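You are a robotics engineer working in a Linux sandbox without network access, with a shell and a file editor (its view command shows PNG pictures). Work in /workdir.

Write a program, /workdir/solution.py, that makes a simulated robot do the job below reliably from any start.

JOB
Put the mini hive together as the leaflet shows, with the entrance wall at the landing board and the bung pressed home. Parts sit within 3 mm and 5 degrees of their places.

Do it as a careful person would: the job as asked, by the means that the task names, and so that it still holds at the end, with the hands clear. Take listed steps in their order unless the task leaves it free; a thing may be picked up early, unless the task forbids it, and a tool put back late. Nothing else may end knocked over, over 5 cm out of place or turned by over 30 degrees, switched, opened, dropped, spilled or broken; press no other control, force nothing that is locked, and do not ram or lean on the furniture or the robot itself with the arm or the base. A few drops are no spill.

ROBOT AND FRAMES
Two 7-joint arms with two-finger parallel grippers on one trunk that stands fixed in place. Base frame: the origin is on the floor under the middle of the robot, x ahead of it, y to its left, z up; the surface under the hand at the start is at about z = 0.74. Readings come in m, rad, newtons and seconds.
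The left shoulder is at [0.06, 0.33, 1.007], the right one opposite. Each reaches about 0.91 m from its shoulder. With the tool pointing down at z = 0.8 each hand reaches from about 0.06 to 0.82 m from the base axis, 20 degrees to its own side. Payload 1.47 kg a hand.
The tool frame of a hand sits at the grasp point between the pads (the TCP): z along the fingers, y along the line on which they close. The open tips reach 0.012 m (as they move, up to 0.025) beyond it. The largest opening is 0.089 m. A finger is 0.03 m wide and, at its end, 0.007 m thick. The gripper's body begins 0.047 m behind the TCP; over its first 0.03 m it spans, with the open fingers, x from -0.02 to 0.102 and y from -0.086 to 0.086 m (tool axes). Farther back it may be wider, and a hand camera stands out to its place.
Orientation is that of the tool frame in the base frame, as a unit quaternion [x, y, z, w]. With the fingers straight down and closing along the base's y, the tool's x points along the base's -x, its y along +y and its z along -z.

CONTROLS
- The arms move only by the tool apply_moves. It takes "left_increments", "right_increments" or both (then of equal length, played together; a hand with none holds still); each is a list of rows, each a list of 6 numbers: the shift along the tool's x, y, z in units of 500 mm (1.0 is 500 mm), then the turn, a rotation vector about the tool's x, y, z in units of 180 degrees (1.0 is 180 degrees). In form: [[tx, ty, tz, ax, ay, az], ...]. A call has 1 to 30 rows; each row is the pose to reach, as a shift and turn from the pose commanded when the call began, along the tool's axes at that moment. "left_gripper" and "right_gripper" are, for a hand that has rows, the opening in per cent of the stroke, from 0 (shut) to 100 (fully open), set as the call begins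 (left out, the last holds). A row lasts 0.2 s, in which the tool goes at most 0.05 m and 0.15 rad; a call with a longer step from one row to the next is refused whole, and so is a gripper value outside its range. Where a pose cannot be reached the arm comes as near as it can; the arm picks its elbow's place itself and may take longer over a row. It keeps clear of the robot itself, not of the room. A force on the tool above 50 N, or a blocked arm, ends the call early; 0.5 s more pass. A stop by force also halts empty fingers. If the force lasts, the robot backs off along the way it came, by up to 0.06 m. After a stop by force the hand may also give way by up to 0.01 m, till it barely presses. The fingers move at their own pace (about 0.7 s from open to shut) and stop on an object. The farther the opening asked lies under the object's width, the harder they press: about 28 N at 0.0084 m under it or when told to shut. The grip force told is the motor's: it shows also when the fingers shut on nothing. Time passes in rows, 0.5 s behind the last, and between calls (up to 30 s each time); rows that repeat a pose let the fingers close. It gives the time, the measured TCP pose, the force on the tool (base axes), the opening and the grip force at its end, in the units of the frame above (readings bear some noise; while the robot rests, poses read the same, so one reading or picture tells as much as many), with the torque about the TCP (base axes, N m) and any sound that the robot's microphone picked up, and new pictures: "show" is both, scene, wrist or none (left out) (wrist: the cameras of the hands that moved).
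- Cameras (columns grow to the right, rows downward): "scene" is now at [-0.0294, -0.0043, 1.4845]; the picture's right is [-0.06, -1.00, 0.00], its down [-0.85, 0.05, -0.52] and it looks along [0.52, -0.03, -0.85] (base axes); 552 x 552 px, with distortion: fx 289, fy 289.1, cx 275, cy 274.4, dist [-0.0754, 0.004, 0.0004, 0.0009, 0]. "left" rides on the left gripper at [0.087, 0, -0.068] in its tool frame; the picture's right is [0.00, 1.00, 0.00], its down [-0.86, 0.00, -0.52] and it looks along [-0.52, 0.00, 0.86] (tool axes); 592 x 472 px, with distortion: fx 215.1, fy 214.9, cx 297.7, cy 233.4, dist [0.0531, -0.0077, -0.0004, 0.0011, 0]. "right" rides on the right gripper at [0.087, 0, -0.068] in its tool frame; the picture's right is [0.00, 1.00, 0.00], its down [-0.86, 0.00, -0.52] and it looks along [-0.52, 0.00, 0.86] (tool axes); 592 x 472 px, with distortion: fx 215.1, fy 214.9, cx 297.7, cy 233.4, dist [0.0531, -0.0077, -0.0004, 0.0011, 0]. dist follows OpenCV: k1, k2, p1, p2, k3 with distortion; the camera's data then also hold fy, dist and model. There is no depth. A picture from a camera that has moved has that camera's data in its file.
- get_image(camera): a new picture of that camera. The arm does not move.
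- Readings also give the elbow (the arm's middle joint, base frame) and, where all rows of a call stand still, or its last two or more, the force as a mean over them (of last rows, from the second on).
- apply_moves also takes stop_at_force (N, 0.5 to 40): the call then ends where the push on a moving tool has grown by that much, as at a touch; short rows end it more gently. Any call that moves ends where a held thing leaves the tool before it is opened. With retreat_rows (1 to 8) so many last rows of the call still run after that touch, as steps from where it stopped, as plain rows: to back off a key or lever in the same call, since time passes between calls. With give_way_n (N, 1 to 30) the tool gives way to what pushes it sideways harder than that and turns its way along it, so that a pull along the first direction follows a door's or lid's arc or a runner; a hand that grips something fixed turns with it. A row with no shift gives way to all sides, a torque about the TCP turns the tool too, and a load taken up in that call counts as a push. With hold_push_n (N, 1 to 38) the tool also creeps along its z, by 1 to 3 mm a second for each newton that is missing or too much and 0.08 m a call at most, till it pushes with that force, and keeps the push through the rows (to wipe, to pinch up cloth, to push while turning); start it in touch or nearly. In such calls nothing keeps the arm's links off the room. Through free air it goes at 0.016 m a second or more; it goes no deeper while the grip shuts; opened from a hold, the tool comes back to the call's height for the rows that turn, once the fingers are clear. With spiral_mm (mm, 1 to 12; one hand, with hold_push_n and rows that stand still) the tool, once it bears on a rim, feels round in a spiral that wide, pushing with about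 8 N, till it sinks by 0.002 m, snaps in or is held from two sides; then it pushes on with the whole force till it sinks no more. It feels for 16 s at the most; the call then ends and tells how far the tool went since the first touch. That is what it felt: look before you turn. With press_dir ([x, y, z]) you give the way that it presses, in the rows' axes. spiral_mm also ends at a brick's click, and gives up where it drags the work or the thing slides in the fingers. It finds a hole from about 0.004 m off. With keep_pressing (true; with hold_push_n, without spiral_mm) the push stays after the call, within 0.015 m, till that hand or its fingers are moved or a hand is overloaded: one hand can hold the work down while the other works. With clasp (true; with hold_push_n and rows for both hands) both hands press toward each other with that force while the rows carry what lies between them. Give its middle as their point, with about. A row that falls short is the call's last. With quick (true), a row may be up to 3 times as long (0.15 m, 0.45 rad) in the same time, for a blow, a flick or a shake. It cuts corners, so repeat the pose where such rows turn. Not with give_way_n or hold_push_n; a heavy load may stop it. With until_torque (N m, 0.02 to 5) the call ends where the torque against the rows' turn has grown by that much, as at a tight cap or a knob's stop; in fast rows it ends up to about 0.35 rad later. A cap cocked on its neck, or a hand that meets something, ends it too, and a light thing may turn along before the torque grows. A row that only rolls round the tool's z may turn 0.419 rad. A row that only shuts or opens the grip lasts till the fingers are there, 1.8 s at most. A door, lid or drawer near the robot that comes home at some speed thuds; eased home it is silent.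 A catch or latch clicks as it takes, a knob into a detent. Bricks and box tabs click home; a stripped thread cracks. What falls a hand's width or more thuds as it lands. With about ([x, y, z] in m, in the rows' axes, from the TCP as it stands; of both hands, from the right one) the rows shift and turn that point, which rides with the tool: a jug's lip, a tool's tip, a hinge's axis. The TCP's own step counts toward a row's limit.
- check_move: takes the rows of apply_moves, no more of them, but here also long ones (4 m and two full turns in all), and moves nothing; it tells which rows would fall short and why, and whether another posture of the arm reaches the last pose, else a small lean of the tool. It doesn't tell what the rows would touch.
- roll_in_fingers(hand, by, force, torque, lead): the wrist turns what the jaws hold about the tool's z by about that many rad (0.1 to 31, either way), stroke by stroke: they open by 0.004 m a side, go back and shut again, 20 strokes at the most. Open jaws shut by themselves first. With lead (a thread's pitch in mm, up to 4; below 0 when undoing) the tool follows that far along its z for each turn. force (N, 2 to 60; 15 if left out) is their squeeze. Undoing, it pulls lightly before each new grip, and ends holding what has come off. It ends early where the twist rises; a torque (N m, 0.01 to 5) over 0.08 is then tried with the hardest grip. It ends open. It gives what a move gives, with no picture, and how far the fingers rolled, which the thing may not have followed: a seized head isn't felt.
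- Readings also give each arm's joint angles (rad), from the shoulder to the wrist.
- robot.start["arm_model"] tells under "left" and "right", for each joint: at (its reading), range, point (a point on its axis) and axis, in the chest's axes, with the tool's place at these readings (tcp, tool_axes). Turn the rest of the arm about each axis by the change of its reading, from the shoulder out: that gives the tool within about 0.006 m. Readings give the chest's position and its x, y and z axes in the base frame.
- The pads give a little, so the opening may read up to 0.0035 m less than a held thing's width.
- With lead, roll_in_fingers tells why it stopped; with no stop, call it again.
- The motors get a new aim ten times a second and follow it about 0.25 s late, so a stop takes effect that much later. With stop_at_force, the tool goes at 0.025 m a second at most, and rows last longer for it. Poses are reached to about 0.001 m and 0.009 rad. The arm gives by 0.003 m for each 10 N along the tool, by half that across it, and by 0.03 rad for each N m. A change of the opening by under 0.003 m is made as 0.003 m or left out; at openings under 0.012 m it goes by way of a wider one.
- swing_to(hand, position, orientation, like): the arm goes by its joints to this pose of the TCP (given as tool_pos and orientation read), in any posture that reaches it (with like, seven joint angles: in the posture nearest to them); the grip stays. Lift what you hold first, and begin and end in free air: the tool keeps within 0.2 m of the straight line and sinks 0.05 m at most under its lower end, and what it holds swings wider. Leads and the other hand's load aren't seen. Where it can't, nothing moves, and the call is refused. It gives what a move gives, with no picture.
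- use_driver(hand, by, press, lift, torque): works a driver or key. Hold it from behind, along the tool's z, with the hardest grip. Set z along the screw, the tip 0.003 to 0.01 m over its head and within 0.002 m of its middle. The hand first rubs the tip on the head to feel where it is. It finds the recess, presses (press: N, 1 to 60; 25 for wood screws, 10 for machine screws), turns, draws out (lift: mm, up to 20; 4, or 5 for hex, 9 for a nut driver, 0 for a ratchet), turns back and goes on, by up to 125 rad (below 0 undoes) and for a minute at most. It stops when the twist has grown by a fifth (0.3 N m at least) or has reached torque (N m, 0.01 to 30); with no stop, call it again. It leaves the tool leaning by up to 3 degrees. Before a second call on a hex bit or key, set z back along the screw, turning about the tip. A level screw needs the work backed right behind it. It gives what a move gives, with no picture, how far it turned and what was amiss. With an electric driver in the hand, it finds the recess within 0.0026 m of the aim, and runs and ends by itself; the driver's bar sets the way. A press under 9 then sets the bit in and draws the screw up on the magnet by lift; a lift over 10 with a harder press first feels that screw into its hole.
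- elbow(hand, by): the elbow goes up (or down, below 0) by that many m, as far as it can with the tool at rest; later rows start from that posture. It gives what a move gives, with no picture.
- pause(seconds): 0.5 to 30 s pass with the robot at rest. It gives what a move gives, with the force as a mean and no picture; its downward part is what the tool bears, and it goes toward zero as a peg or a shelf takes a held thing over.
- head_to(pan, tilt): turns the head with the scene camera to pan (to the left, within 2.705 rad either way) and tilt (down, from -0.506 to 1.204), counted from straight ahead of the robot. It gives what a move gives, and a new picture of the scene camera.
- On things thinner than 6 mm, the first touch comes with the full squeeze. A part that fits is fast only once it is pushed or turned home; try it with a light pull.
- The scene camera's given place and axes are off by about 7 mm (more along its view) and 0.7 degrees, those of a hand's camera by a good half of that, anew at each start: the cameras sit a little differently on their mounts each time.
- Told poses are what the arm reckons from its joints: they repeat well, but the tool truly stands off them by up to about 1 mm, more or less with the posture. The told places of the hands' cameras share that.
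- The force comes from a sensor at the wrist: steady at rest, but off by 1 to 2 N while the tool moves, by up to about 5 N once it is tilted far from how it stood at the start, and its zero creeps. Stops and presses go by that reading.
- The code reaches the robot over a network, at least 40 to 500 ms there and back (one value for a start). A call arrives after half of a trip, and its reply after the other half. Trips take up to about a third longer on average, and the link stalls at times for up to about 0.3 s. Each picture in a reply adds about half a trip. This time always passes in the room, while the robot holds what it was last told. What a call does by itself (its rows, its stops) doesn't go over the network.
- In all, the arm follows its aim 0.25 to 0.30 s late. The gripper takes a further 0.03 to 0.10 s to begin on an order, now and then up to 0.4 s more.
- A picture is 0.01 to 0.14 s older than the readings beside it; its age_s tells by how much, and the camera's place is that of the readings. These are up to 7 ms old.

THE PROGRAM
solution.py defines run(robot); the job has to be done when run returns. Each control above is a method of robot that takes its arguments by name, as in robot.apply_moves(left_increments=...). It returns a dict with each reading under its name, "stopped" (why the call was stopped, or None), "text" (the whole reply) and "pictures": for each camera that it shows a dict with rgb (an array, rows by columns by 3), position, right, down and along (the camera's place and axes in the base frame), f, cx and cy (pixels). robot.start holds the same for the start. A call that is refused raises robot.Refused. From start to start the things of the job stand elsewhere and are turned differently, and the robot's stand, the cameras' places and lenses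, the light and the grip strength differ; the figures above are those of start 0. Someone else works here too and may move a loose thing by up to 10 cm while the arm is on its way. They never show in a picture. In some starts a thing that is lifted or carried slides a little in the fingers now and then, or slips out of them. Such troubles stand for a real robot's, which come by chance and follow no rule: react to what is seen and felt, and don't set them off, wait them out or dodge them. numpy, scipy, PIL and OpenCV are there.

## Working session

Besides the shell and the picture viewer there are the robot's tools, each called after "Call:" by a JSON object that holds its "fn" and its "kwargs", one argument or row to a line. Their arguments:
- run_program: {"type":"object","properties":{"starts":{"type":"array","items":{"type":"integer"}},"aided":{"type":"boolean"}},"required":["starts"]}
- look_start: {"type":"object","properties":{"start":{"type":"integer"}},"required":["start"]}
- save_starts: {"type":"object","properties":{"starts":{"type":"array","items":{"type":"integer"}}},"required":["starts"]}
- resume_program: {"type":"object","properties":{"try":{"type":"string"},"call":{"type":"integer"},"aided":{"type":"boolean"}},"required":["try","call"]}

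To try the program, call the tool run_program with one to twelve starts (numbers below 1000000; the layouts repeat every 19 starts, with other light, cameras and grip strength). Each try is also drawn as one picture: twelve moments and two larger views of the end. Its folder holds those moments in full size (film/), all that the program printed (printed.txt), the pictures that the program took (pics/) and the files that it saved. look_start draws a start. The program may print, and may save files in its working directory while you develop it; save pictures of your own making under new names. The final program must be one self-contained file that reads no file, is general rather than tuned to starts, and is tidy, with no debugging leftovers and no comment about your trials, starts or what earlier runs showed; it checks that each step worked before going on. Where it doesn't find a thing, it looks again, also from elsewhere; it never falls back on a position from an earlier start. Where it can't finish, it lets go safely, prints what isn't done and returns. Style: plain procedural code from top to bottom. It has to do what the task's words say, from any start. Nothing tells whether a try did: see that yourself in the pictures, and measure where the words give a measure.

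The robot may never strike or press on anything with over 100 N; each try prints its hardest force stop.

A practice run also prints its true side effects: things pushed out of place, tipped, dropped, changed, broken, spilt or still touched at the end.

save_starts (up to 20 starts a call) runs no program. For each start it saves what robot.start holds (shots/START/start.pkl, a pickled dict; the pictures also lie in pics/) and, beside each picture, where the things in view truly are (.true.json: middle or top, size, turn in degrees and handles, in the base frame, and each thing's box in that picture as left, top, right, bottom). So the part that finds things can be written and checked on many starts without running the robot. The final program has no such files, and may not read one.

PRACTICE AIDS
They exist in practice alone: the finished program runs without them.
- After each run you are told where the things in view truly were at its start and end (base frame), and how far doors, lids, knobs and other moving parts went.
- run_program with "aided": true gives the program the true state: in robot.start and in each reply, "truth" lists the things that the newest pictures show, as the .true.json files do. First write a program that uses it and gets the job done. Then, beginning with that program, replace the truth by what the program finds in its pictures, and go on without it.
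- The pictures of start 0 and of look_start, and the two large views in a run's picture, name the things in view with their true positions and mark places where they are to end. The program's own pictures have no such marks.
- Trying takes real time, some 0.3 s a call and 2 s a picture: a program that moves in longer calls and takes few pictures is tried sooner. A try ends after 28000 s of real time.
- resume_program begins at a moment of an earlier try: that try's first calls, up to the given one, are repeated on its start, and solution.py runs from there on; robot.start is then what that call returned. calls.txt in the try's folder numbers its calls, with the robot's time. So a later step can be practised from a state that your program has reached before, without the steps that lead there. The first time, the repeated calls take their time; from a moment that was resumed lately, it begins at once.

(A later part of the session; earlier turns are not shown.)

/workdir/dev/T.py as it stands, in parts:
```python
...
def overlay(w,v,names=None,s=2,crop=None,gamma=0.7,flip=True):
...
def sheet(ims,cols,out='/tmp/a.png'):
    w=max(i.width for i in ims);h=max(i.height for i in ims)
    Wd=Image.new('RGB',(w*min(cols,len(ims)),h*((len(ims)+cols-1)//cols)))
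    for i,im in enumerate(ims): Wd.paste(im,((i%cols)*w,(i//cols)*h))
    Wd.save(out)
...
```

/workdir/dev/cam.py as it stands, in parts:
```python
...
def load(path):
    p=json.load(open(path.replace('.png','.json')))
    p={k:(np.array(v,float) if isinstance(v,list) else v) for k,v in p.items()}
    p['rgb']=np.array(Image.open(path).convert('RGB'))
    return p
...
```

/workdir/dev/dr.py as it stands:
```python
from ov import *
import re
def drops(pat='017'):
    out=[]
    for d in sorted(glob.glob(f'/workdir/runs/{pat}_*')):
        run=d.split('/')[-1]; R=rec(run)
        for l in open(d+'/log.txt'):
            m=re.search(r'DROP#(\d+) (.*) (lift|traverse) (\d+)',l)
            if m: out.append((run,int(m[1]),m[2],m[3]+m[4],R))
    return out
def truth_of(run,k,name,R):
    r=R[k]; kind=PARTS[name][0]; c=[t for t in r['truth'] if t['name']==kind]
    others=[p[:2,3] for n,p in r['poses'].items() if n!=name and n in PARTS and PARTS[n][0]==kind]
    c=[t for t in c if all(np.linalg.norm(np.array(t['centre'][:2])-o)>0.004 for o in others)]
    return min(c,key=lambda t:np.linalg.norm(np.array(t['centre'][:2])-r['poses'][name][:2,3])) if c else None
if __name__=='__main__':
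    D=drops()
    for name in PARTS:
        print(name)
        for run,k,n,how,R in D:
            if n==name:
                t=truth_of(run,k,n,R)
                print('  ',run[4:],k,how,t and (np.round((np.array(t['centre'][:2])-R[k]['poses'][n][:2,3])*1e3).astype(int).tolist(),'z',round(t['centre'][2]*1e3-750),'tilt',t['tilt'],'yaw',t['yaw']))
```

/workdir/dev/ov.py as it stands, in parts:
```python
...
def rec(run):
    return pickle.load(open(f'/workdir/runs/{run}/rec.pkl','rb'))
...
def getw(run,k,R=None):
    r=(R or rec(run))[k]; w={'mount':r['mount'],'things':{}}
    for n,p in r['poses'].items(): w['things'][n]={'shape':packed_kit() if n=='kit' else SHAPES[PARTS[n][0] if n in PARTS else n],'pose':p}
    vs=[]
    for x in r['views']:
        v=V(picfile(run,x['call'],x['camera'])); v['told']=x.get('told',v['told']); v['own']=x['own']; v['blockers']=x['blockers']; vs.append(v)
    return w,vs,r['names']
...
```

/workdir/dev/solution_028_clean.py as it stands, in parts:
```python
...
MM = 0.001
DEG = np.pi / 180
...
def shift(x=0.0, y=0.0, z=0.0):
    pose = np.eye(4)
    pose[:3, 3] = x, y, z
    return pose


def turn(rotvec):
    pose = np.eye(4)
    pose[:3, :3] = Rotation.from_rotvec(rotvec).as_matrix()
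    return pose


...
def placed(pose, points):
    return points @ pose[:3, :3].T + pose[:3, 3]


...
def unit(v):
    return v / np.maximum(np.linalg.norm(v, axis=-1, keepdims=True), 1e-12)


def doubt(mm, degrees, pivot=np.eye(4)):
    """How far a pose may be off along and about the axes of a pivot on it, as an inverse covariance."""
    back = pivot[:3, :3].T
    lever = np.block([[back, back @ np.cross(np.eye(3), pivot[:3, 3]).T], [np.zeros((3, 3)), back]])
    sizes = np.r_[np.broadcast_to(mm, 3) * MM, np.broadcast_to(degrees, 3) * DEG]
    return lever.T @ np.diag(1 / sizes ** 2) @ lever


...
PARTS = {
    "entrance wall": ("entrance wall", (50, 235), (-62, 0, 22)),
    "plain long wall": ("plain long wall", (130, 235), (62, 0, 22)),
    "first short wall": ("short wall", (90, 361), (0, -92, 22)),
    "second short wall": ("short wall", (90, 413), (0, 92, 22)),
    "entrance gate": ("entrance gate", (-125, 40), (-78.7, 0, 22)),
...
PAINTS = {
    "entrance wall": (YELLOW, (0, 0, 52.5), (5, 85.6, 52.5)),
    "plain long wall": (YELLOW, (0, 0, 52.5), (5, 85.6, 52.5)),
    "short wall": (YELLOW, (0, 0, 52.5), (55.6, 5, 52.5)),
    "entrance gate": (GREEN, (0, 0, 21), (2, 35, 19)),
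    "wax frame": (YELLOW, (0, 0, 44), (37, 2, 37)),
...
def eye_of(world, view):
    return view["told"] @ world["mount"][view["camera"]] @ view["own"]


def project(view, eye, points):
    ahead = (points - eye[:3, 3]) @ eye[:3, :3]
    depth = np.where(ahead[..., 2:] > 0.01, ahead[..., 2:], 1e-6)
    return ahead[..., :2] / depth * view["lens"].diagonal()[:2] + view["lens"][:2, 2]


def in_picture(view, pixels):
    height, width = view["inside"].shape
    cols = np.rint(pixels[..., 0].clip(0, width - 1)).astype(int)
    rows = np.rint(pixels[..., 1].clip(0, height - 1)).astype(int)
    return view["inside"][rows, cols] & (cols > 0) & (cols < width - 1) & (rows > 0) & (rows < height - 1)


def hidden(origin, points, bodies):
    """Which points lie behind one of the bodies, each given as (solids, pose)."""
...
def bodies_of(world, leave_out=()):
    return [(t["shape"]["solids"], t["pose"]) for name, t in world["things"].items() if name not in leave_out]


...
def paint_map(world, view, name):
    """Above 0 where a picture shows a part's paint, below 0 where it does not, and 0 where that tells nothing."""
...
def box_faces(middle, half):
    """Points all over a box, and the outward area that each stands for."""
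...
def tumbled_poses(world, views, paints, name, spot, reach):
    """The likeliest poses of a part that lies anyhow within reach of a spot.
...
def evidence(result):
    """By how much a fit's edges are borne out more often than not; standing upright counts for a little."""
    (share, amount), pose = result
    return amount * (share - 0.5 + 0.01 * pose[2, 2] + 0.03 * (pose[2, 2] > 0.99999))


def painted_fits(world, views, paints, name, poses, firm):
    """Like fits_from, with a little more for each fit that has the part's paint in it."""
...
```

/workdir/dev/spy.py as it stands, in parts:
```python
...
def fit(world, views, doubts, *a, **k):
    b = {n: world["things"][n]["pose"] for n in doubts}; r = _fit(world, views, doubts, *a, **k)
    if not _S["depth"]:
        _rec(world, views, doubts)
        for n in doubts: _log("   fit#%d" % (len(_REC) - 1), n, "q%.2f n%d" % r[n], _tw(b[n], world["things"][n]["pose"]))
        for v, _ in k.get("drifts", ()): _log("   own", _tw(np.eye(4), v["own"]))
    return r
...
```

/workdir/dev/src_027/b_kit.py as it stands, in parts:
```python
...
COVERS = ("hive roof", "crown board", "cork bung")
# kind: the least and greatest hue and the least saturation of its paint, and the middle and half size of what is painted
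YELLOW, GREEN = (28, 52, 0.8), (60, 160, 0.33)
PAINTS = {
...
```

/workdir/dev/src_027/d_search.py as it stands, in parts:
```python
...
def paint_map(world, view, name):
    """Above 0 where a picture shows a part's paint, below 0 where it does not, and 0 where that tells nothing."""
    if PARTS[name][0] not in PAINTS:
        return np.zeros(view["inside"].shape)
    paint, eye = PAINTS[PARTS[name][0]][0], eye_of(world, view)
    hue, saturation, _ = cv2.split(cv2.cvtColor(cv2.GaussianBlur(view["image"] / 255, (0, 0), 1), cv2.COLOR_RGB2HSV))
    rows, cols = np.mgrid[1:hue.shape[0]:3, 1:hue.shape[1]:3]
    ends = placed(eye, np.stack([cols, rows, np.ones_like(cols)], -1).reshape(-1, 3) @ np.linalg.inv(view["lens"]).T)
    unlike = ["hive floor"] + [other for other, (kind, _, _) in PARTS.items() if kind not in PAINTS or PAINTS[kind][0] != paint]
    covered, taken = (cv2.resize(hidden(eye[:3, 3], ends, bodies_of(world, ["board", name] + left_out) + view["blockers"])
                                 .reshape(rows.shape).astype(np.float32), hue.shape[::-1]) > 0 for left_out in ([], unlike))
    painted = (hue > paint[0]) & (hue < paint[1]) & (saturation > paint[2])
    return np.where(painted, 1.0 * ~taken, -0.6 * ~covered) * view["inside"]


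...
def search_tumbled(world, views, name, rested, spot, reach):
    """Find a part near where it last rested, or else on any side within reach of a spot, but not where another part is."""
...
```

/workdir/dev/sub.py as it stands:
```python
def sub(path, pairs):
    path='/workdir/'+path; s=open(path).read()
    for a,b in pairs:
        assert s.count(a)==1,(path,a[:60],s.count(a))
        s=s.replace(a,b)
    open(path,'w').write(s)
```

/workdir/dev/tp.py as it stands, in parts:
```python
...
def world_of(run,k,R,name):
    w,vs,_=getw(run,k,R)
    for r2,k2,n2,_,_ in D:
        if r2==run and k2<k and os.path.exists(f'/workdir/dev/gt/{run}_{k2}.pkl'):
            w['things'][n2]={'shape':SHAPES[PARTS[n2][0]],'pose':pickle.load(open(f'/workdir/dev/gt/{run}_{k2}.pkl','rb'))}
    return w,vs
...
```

View /workdir/dev/v.png

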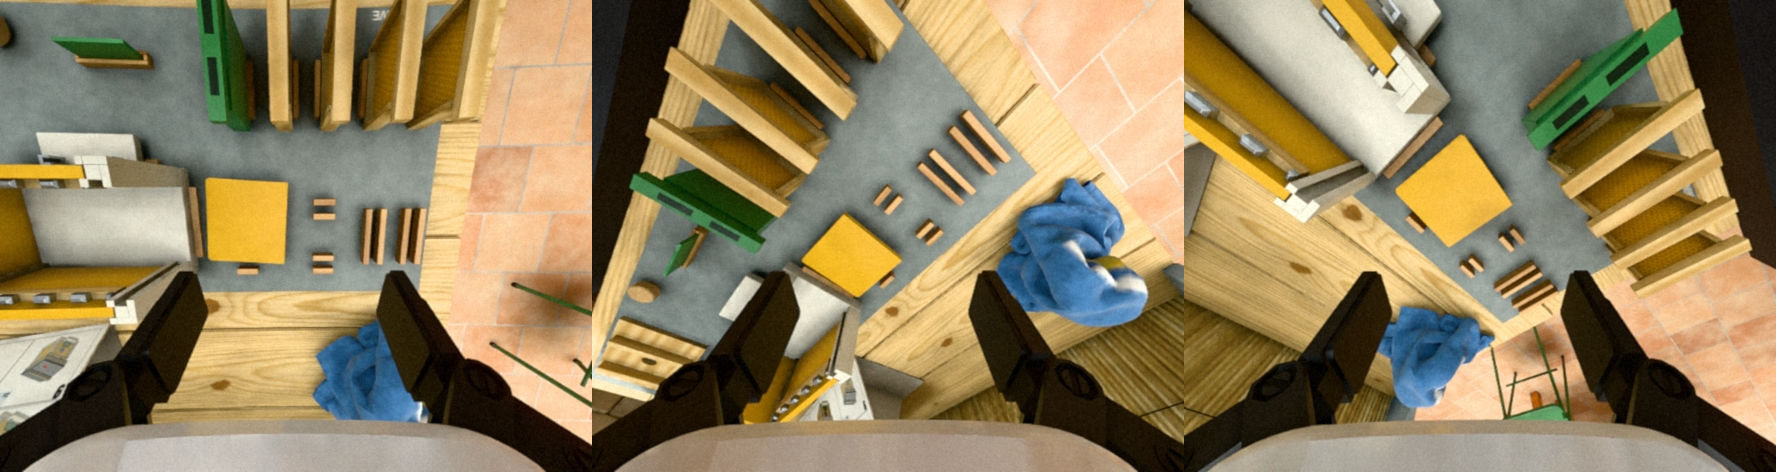

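```bash
cd /workdir/dev; export OMP_NUM_THREADS=1 OPENBLAS_NUM_THREADS=1; cat ov.py; cat tb3.py; ls gt; cat > fw.py <<'E'
from ov import *
run='030_start96'; R=rec(run); w,vs,n=getw(run,0,R); name='second short wall'
print(n,len(vs))
paints=[paint_map(w,v,name) for v in vs]
spot=shift(0.5,0.05,0.75)
P=tumbled_poses(w,vs,paints,name,spot,0.15)
mid=shift(z=0.0525)
for r,p in painted_fits(w,vs,paints,name,P,doubt(5,5,mid)):
    print('q%.2f n%d'%r,(p@mid)[:3,3]*1e3,p[2,:3],'ev %.1f'%evidence((r,p)))
for p in P: print((p@mid)[:3,3]*1e3,p[2,:3])
cv2.imwrite('/workdir/dev/v.png',np.hstack([((p+0.6)/1.6*255).astype(np.uint8) for p in paints]))
E
python3 fw.py
```

```text
from T import *
import sys
def rec(run):
    return pickle.load(open(f'/workdir/runs/{run}/rec.pkl','rb'))
def picfile(run,call,cam):
    d=f'/workdir/runs/{run}/'
    if not call: return d+f'pics/000_{cam}.png'
    calls=[int(l.split()[0]) for l in open(d+'calls.txt') if 'get_image' in l or 'head_to' in l]
    fs=sorted((f for f in glob.glob(d+'pics/*.png') if '/000_' not in f),key=lambda f:int(f.split('/')[-1].split('_')[0]))
    return fs[calls.index(call)]
def getw(run,k,R=None):
    r=(R or rec(run))[k]; w={'mount':r['mount'],'things':{}}
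    for n,p in r['poses'].items(): w['things'][n]={'shape':packed_kit() if n=='kit' else SHAPES[PARTS[n][0] if n in PARTS else n],'pose':p}
    vs=[]
    for x in r['views']:
        v=V(picfile(run,x['call'],x['camera'])); v['told']=x.get('told',v['told']); v['own']=x['own']; v['blockers']=x['blockers']; vs.append(v)
    return w,vs,r['names']
if __name__=='__main__':
    run=sys.argv[1]; R=rec(run); ims=[]; ks=sys.argv[2:]
    for k in ks:
        k,_,i=k.partition('.'); w,vs,names=getw(run,int(k),R)
        if 'hive floor' in w['things'] and 'hive floor' not in names: names=names+['hive floor']
        ims.append(overlay(w,vs[int(i or 0)],names,s=2 if len(ks)<5 else 1))
    sheet(ims,2 if len(ks)<5 else 3)
from ov import *
for a in sys.argv[1:]:
    run,ks=a.split(':'); R=rec(run)
    for k in map(int,ks.split(',')):
        w,vs,n=getw(run,k,R); t0=time.time(); r=find_bung_tilt(w,vs); p=w['things']['cork bung']['pose']
        print(run,k,len(vs),'q%.2f n%d'%r,(placed(p,np.array([0,0,0.0095]))*1e3).round(1),'tilt %.0f dir %.0f'%(np.degrees(np.arccos(min(1,p[2,2]))),np.degrees(np.arctan2(p[1,2],p[0,2]))),'%.1fs'%(time.time()-t0))
017_start0_56.pkl
017_start0_59.pkl
017_start0_62.pkl
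017_start0_65.pkl
017_start0_68.pkl
017_start0_71.pkl
017_start0_74.pkl
017_start0_77.pkl
017_start0_80.pkl
017_start0_83.pkl
017_start11_57.pkl
017_start11_60.pkl
017_start11_63.pkl
017_start11_66.pkl
017_start11_69.pkl
017_start11_72.pkl
017_start15_56.pkl
017_start15_60.pkl
017_start15_63.pkl
017_start15_66.pkl
017_start15_69.pkl
017_start15_72.pkl
017_start15_75.pkl
017_start17_56.pkl
017_start17_59.pkl
017_start17_62.pkl
017_start17_65.pkl
017_start17_68.pkl
017_start17_71.pkl
017_start17_74.pkl
017_start17_77.pkl
017_start17_81.pkl
017_start2_56.pkl
017_start2_59.pkl
017_start2_62.pkl
017_start2_65.pkl
017_start2_68.pkl
017_start2_71.pkl
017_start2_74.pkl
017_start2_77.pkl
017_start4_56.pkl
017_start4_59.pkl
017_start4_62.pkl
017_start4_65.pkl
017_start7_56.pkl
017_start7_59.pkl
017_start7_65.pkl
017_start7_71.pkl
017_start7_74.pkl
017_start7_77.pkl
017_start7_84.pkl
017_start8_56.pkl
017_start8_60.pkl
017_start8_63.pkl
017_start8_66.pkl
017_start8_69.pkl
017_start8_72.pkl
017_start8_75.pkl
017_start8_78.pklTraceback (most recent call last):
  File "/workdir/dev/fw.py", line 2, in <module>
    run='030_start96'; R=rec(run); w,vs,n=getw(run,0,R); name='second short wall'
                                          ~~~~^^^^^^^^^
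  File "/workdir/dev/ov.py", line 16, in getw
    v=V(picfile(run,x['call'],x['camera'])); v['told']=x.get('told',v['told']); v['own']=x['own']; v['blockers']=x['blockers']; vs.append(v)
        ~~~~~~~^^^^^^^^^^^^^^^^^^^^^^^^^^^
  File "/workdir/dev/ov.py", line 10, in picfile
    return fs[calls.index(call)]
              ~~~~~~~~~~~^^^^^^
ValueError: 121 is not in list
```

```bash
cd /workdir/dev; export OMP_NUM_THREADS=1 OPENBLAS_NUM_THREADS=1; head -3 ../runs/030_start96/calls.txt; tail -20 ../runs/030_start96/calls.txt | head -8; python3 - <<'E'
from sub import sub
sub('dev/ov.py',[("""    return fs[calls.index(call)]""","""    if len(calls)!=len(fs):
        log=open(d+'log.txt').read().split('\\n'); last=int([l for l in log if ' real ' in l][0].split()[0]); total=int(open(d+'calls.txt').read().strip().split('\\n')[-1].split()[0])
        return fs[calls.index(call+total-last)-len(calls)]
    return fs[calls.index(call)]""")])
E
python3 fw.py; cat gt8.py; cat tp.py
```

```text
1 5.3 s apply_moves
2 6.9 s apply_moves
3 7.0 s get_image
123 200.6 s apply_moves
124 202.2 s apply_moves
125 203.7 s apply_moves
126 206.2 s apply_moves
127 207.0 s apply_moves
128 213.4 s apply_moves
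129 213.5 s get_image
130 216.1 s apply_moves
['second short wall'] 3
q0.47 n174 [481.48 -45.67 798.9 ] [-0.11  0.09 -0.99] ev -6.8
q0.43 n158 [480.94 -47.47 795.65] [ 0.11 -0.   -0.99] ev -12.0
q0.41 n169 [477.68 -41.34 804.54] [-0.99 -0.04 -0.11] ev -15.3
q0.45 n164 [478.27 -43.26 799.02] [ 0.99  0.09 -0.09] ev -8.9
q0.42 n168 [478.19 -41.53 800.72] [-0.99  0.12  0.09] ev -13.8
q0.43 n178 [477.77 -38.93 804.7 ] [ 0.99 -0.12  0.09] ev -13.0
q0.43 n191 [480.63 -38.41 809.7 ] [-0.1   0.07 -0.99] ev -15.2
q0.39 n184 [480.38 -38.39 796.84] [ 0.04 -0.21 -0.98] ev -21.6
[480.86 -46.32 798.56] [-0.09  0.09 -0.99]
[480.15 -47.43 797.25] [ 0.09 -0.   -1.  ]
[478.   -41.02 803.93] [-0.99 -0.06 -0.11]
[479.11 -43.13 800.27] [ 0.99  0.1  -0.1 ]
[479.9  -42.31 802.22] [-0.99  0.1   0.1 ]
[478.52 -40.93 804.46] [ 0.99 -0.1   0.09]
[480.86 -36.83 811.34] [-0.11  0.09 -0.99]
[481.05 -38.22 796.18] [ 0.05 -0.21 -0.98]
import sys,re,glob
K=sys.argv[1]
for d in sorted(sum((glob.glob(f'/workdir/runs/{a}*') for a in sys.argv[2:]),[])):
    L=[l[11:].strip() for l in open(d+'/log.txt')]; on=False; out=[]
    for l in L:
        if l.startswith('==== STATE'): on=l.split()[2]==K
        if not on: continue
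        if l.startswith('PLAN'): out.append(re.sub(r'PLAN.*(left|right) cost.*lean (\d+) x (\[.*\]) tcp.*',r'\1 \2 \3',l))
        if l.startswith('off seat'): e=l.split('[')[1].split(']')[0].replace('|','').split(); out.append('(%s %s y%s)'%(e[0],e[1],e[5]))
        if l.startswith('lower') and 'step 1' in l: out.append(l.split()[1][0]+l.split()[3]+(' F'+l.split('F ')[1].split(' M')[0] if 'free' in l else ''))
        if 'HOME' in l: out.append('=> ['+l.split('[')[1])
    print(d.split('/')[-1],' '.join(out))
from dr import *
from multiprocessing import Pool
import os
def locate_any(world, views, name, last, reach): return 0,search_tumbled(world, views, name, last, reach)
def err(w,name,t):
    p=w['things'][name]['pose']; sh=w['things'][name]['shape']
    c=placed(p,(sh['low']+sh['high'])/2); e=(c-t['centre'])*1e3; tilt=np.degrees(np.arccos(np.clip(p[2,2],-1,1)))
    if 'short' in name: tilt=min(tilt,180-tilt)
    return e,tilt,np.linalg.norm(e)<4 and abs(tilt-t['tilt'])<4
def world_of(run,k,R,name):
    w,vs,_=getw(run,k,R)
    for r2,k2,n2,_,_ in D:
        if r2==run and k2<k and os.path.exists(f'/workdir/dev/gt/{run}_{k2}.pkl'):
            w['things'][n2]={'shape':SHAPES[PARTS[n2][0]],'pose':pickle.load(open(f'/workdir/dev/gt/{run}_{k2}.pkl','rb'))}
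    return w,vs
def one(run):
    out=[]
    for r2,k,name,how,R in D:
        if r2!=run or (len(sys.argv)>1 and '%s:%d'%(run[9:],k) not in sys.argv[1:]): continue
        w,vs=world_of(run,k,R,name); t=truth_of(run,k,name,R); t0=time.time()
        if t['centre'][2]<0.7 or (name=='crown board') or (name=='hive roof' and not t['tilt']): continue
        if os.environ.get('GT') and os.path.exists(f'/workdir/dev/gt/{run}_{k}.pkl'): continue
        sh=w['things'][name]['shape']
        j,r=locate_any(w,vs,name,*((shift(*(np.array(t['centre'])-(sh['low']+sh['high'])/2)),0.005) if os.environ.get('GT') else (w['things'][name]['pose'],0.15))); e,tilt,ok=err(w,name,t); p=w['things'][name]['pose']
        ok or print(run,k,flush=True,file=sys.stderr)
        pickle.dump(p,open(f'/tmp/found_{run}_{k}.pkl','wb')); f=f'/workdir/dev/gt/{run}_{k}.pkl'
        out.append('%s %s:%d %s q%.2f n%d #%d err %s tilt %.0f/%d %.0fs'%('ok ' if ok else 'BAD',run[9:],k,name,*r,j,e.round(),tilt,t['tilt'],time.time()-t0))
        if 0:
            sh=w['things'][name]['shape']; locate_any(w,vs,name,shift(*(np.array(t['centre'])-(sh['low']+sh['high'])/2)),0.005); ok=err(w,name,t)[2]; out[-1]+=' gt %d'%ok
        if ok and not os.path.exists(f): pickle.dump(w['things'][name]['pose'],open(f,'wb'))
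    return out
D=drops()
if __name__=='__main__':
    os.makedirs('gt',exist_ok=True)
    with Pool(2) as P: out=sum(P.map(one,sorted({d[0] for d in D}),1),[])
    print('\n'.join(o for o in out if o.startswith('BAD') or len(out)<14)); good=[o for o in out if o.startswith('ok')]; print(len(good),'of',len(out),'ok; q:',sorted(float(o.split(' q')[1][:4]) for o in good)[:12],'ranks',sorted(int(o.split('#')[1].split()[0]) for o in good)[-12:])
```

View /workdir/dev/v.png

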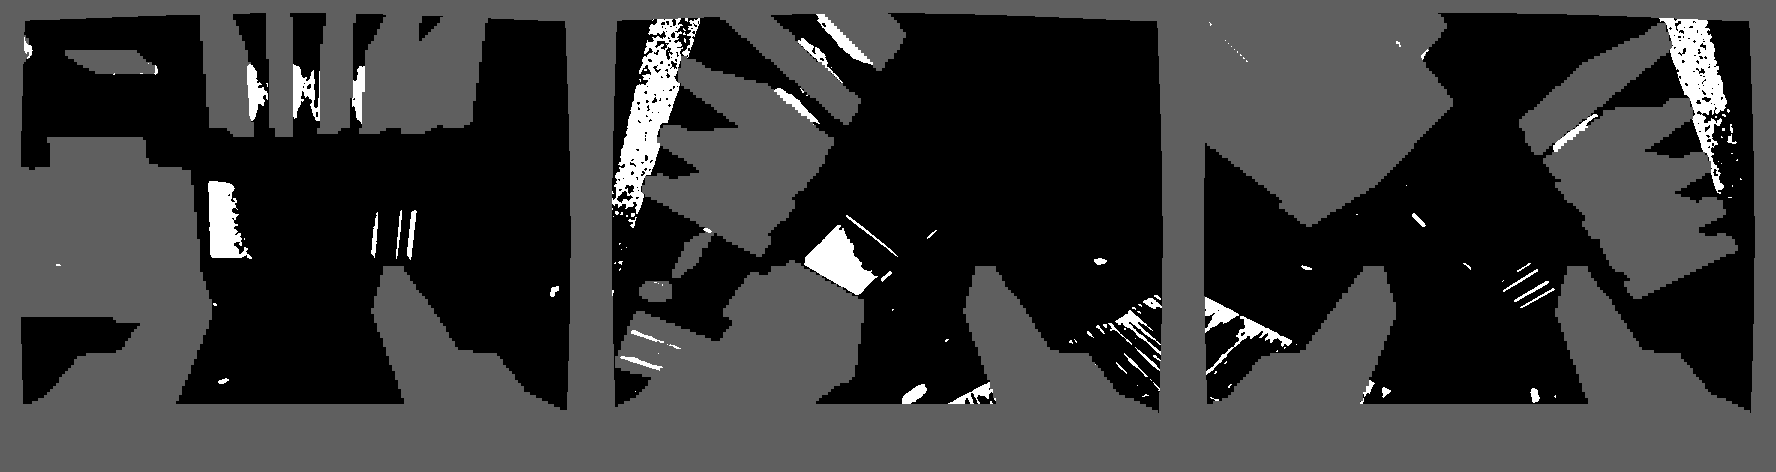

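```bash
cd /workdir/dev; export OMP_NUM_THREADS=1 OPENBLAS_NUM_THREADS=1; cat dr.py | head -30; cat > col2.py <<'E'
from tp import *
def hsv(v): return cv2.cvtColor(cv2.GaussianBlur(v['image']/255,(0,0),1),cv2.COLOR_RGB2HSV)
def samp(w,v,P):
    eye=eye_of(w,v); px=project(v,eye,P); ok=in_picture(v,px)&~hidden(eye[:3,3],P,bodies_of(w)+v['blockers'])
    return hsv(v)[px[ok,1].round().astype(int),px[ok,0].round().astype(int)]
def show(tag,w,vs,name):
    p=w['things'][name]['pose']; kind=PARTS[name][0]; pts,ar=box_faces(*np.array(PAINTS[kind][1:])*MM); n=unit(ar)
    big=np.linalg.norm(ar,axis=1)>0; k=np.argmin(PAINTS[kind][2]); big=abs(n[:,k])>0.5
    out=[]
    for v in vs:
        S=samp(w,v,placed(p,pts[big]+n[big]*0.001))
        if len(S)>5: out.append('H%.0f S%.2f..%.2f V%.2f'%(np.median(S[:,0]),*np.percentile(S[:,1],(15,85)),np.median(S[:,2])))
    b=w['things']['board']['pose']; T=np.concatenate([samp(w,v,placed(b,np.array([(x,y,-0.009) for x in (0.195,-0.2) for y in np.arange(-0.4,0.4,0.02)]))) for v in vs])
    print(tag,kind,'tilt %.0f'%np.degrees(np.arccos(p[2,2].clip(-1,1))),' | '.join(out),'   table H%.0f S%.2f..%.2f V%.2f C%.2f'%(np.median(T[:,0]),*np.percentile(T[:,1],(15,85)),np.median(T[:,2]),np.percentile(T[:,1]*T[:,2],90)) if len(T) else '')
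for run,k,name,how,R in D:
    f=f'/workdir/dev/gt/{run}_{k}.pkl'
    if 'wall' in name and os.path.exists(f):
        w,vs=world_of(run,k,R,name); w['things'][name]['pose']=pickle.load(open(f,'rb')); show(run[9:]+':%d'%k,w,vs,name)
w,vs,n=getw('030_start96',0); name='second short wall'
w['things'][name]['pose']=shift(0.486,-0.015,0.771)@turn(Z*87*DEG)@turn(X*np.pi/2)@shift(z=-0.0525); print(fit(w,vs,{name:doubt(3,3)})); show('96',w,vs,name)
E
python3 col2.py
```

```text
from ov import *
import re
def drops(pat='017'):
    out=[]
    for d in sorted(glob.glob(f'/workdir/runs/{pat}_*')):
        run=d.split('/')[-1]; R=rec(run)
        for l in open(d+'/log.txt'):
            m=re.search(r'DROP#(\d+) (.*) (lift|traverse) (\d+)',l)
            if m: out.append((run,int(m[1]),m[2],m[3]+m[4],R))
    return out
def truth_of(run,k,name,R):
    r=R[k]; kind=PARTS[name][0]; c=[t for t in r['truth'] if t['name']==kind]
    others=[p[:2,3] for n,p in r['poses'].items() if n!=name and n in PARTS and PARTS[n][0]==kind]
    c=[t for t in c if all(np.linalg.norm(np.array(t['centre'][:2])-o)>0.004 for o in others)]
    return min(c,key=lambda t:np.linalg.norm(np.array(t['centre'][:2])-r['poses'][name][:2,3])) if c else None
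if __name__=='__main__':
    D=drops()
    for name in PARTS:
        print(name)
        for run,k,n,how,R in D:
            if n==name:
                t=truth_of(run,k,n,R)
                print('  ',run[4:],k,how,t and (np.round((np.array(t['centre'][:2])-R[k]['poses'][n][:2,3])*1e3).astype(int).tolist(),'z',round(t['centre'][2]*1e3-750),'tilt',t['tilt'],'yaw',t['yaw']))
0:56 entrance wall tilt 99 H47 S0.84..0.93 V0.65 | H47 S0.80..0.90 V0.63 | H46 S0.87..0.97 V0.56    table H44 S0.39..0.50 V0.58 C0.28
0:59 plain long wall tilt 82 H47 S0.80..0.90 V0.64 | H48 S0.89..0.95 V0.66 | H47 S0.85..0.91 V0.61    table H46 S0.38..0.49 V0.63 C0.30
0:62 short wall tilt 0 H46 S0.75..0.96 V0.41 | H41 S0.98..1.00 V0.33 | H46 S0.98..0.99 V0.47    table H46 S0.38..0.49 V0.62 C0.29
0:65 short wall tilt 0 H41 S0.61..0.91 V0.56 | H42 S0.98..0.99 V0.53 | H44 S0.98..1.00 V0.37    table H45 S0.38..0.50 V0.66 C0.32
11:57 entrance wall tilt 99 H45 S0.82..0.90 V0.67 | H45 S0.80..0.87 V0.72 | H45 S0.80..0.92 V0.65    table H41 S0.42..0.48 V0.66 C0.33
11:60 plain long wall tilt 92 H45 S0.64..0.93 V0.75 | H45 S0.79..0.94 V0.78 | H45 S0.82..0.91 V0.76    table H42 S0.43..0.50 V0.65 C0.33
11:63 short wall tilt 0 H44 S0.70..0.96 V0.48 | H42 S0.97..0.99 V0.46 | H45 S0.98..0.99 V0.53    table H41 S0.42..0.51 V0.68 C0.34
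11:66 short wall tilt 0 H42 S0.73..0.98 V0.43 | H43 S0.96..0.98 V0.60 | H41 S0.97..1.00 V0.49    table H41 S0.42..0.53 V0.69 C0.35
15:56 entrance wall tilt 47 H44 S0.96..0.99 V0.69 | H44 S0.94..0.98 V0.69 | H44 S0.96..0.98 V0.67    table H37 S0.41..0.55 V0.65 C0.35
15:60 short wall tilt 0 H39 S0.59..0.86 V0.44 | H36 S0.98..1.00 V0.35 | H42 S0.98..1.00 V0.48    table H38 S0.46..0.93 V0.51 C0.34
15:63 short wall tilt 1 H38 S0.54..0.95 V0.43 | H37 S0.99..0.99 V0.51 | H39 S0.98..1.00 V0.42    table H38 S0.50..0.93 V0.48 C0.36
17:56 entrance wall tilt 8 H42 S0.68..0.95 V0.44 | H42 S0.83..0.98 V0.45 | H43 S0.86..0.99 V0.48    table H37 S0.39..0.52 V0.78 C0.40
17:59 plain long wall tilt 51 H43 S0.92..0.97 V0.79 | H43 S0.88..0.97 V0.79 | H43 S0.94..0.97 V0.74    table H37 S0.44..0.52 V0.79 C0.40
17:62 short wall tilt 0 H41 S0.76..0.96 V0.53 | H39 S0.98..1.00 V0.46 | H41 S0.98..0.99 V0.49    table H37 S0.44..0.52 V0.82 C0.41
17:65 short wall tilt 0 H40 S0.82..0.99 V0.43 | H41 S0.97..0.99 V0.70 | H39 S0.98..0.99 V0.48    table H37 S0.44..0.52 V0.84 C0.43
2:56 entrance wall tilt 8 H40 S0.87..0.98 V0.49 | H40 S0.89..0.99 V0.46 | H40 S0.92..0.99 V0.49    table H34 S0.20..0.51 V0.88 C0.41
2:59 plain long wall tilt 91 H41 S0.72..0.90 V0.81 | H42 S0.85..0.93 V0.85 | H41 S0.88..0.92 V0.80    table H35 S0.30..0.53 V0.80 C0.40
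2:62 short wall tilt 0 H36 S0.66..0.98 V0.40 | H36 S0.99..1.00 V0.47 | H41 S0.98..0.99 V0.52    table H35 S0.23..0.53 V0.86 C0.45
2:65 short wall tilt 0 H36 S0.68..0.94 V0.56 | H37 S0.97..0.99 V0.56 | H38 S0.98..1.00 V0.47    table H35 S0.25..0.54 V0.82 C0.41
4:56 entrance wall tilt 15 H41 S0.97..1.00 V0.43 | H41 S0.98..1.00 V0.47 | H42 S0.89..1.00 V0.52    table H39 S0.47..0.57 V0.63 C0.37
4:59 plain long wall tilt 7 H42 S0.90..1.00 V0.34 | H43 S0.94..0.99 V0.36 | H42 S0.89..1.00 V0.30    table H42 S0.39..0.55 V0.64 C0.33
4:62 short wall tilt 0 H44 S0.46..0.95 V0.38 | H45 S0.91..1.00 V0.47    table H42 S0.37..0.54 V0.57 C0.29
4:65 short wall tilt 0 H39 S0.80..0.97 V0.51 | H39 S0.99..1.00 V0.48 | H43 S0.94..0.99 V0.53    table H39 S0.49..0.59 V0.65 C0.37
7:56 entrance wall tilt 8 H41 S0.91..1.00 V0.48 | H41 S0.95..1.00 V0.45 | H41 S0.96..1.00 V0.48    table H36 S0.32..0.55 V0.68 C0.37
7:59 plain long wall tilt 0 H36 S0.90..1.00 V0.35 | H37 S0.82..0.99 V0.32 | H37 S0.94..0.99 V0.35    table H36 S0.43..0.53 V0.71 C0.38
7:65 short wall tilt 0 H41 S0.76..0.98 V0.47 | H38 S0.98..0.99 V0.57 | H41 S0.98..1.00 V0.48    table H36 S0.45..0.59 V0.70 C0.50
8:56 entrance wall tilt 46 H44 S0.90..0.98 V0.83 | H44 S0.92..0.97 V0.84 | H44 S0.93..0.98 V0.78    table H38 S0.41..0.53 V0.80 C0.43
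8:60 short wall tilt 0 H39 S0.52..0.83 V0.61 | H39 S0.99..1.00 V0.57 | H42 S0.98..0.99 V0.55    table H39 S0.46..0.82 V0.69 C0.51
8:63 short wall tilt 0 H38 S0.56..0.87 V0.70 | H39 S0.98..0.99 V0.74 | H39 S0.99..1.00 V0.53    table H39 S0.50..0.95 V0.60 C0.53
{'second short wall': (np.float64(0.6755806579093617), np.float64(252.4135209094364))}
96 short wall tilt 84 H43 S0.74..0.82 V0.94 | H43 S0.77..0.86 V0.97 | H41 S0.71..0.75 V0.98    table H39 S0.41..0.48 V0.93 C0.43
```

```bash
cd /workdir/dev; export OMP_NUM_THREADS=1 OPENBLAS_NUM_THREADS=1; python3 - <<'E'
from sub import sub
sub('src/b_kit.py',[])
E
grep -n "YELLOW, GREEN" -B1 ../src/*.py; python3 - <<'E'
from sub import sub
import glob
f=[x for x in ('src/a_geometry.py','src/b_kit.py') if 'YELLOW, GREEN' in open('/workdir/'+x).read()][0]
sub(f,[("YELLOW, GREEN = (28, 52, 0.8), (60, 160, 0.33)","YELLOW, GREEN = (28, 52, 0.86), (60, 160, 0.4)"),
("the least and greatest hue and the least saturation of its paint","the least and greatest hue and the least vividness of its paint")])
sub('src/d_search.py',[("hue, saturation, _ = cv2.split","hue, saturation, value = cv2.split"),("(saturation > paint[2])","(saturation + 0.2 * value > paint[2])")])
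sub('dev/tp.py',[("return 0,search_tumbled(world, views, name, last, reach)","return 0,search_tumbled(world, views, name, last, last, reach)")])
E
python3 fw.py; cat >> fw.py <<'E'
r=search_tumbled(w,vs,name,w['things']['board']['pose']@shift(0.09,0.413,0),spot,0.15); p=w['things'][name]['pose']; print(r,(p@mid)[:3,3]*1e3,p[:3,:3])
sheet([overlay(w,v,[name],s=3,crop=c) for v,c in zip(vs,((150,130,350,330),(180,150,380,350),(170,100,370,300)))],3,'/workdir/dev/v.png')
E
python3 fw.py | tail -4
```

```text
../src/b_kit.py-99-# kind: the least and greatest hue and the least saturation of its paint, and the middle and half size of what is painted
../src/b_kit.py:100:YELLOW, GREEN = (28, 52, 0.8), (60, 160, 0.33)
['second short wall'] 3
q0.98 n246 [485.77 -14.58 769.7 ] [-0.   -1.   -0.01] ev 117.2
q0.98 n246 [485.78 -14.58 769.7 ] [ 0.    1.   -0.01] ev 117.1
q0.97 n246 [485.77 -14.57 769.73] [-0.    1.    0.01] ev 117.2
q0.71 n217 [482.85 -16.82 773.7 ] [0.02 0.99 0.16] ev 46.3
q0.66 n218 [483.13 -16.37 772.18] [-0.02 -0.98  0.18] ev 35.0
[485.8  -15.82 764.3 ] [-0.09 -1.   -0.05]
[486.82 -16.2  763.09] [ 0.1   0.99 -0.09]
[485.32 -14.16 765.71] [-0.09  0.99 -0.13]
[485.2  -15.97 767.17] [0.   1.   0.07]
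[485.29 -15.46 764.63] [ 0.03 -0.99  0.1 ]
[485.29 -15.46 764.63] [ 0.03 -0.99  0.1 ]
(np.float64(0.9752214779001626), np.float64(246.73566803376949)) [485.77 -14.58 769.7 ] [[-1.   -0.01  0.06]
 [ 0.06 -0.01  1.  ]
 [-0.    1.    0.01]]
```

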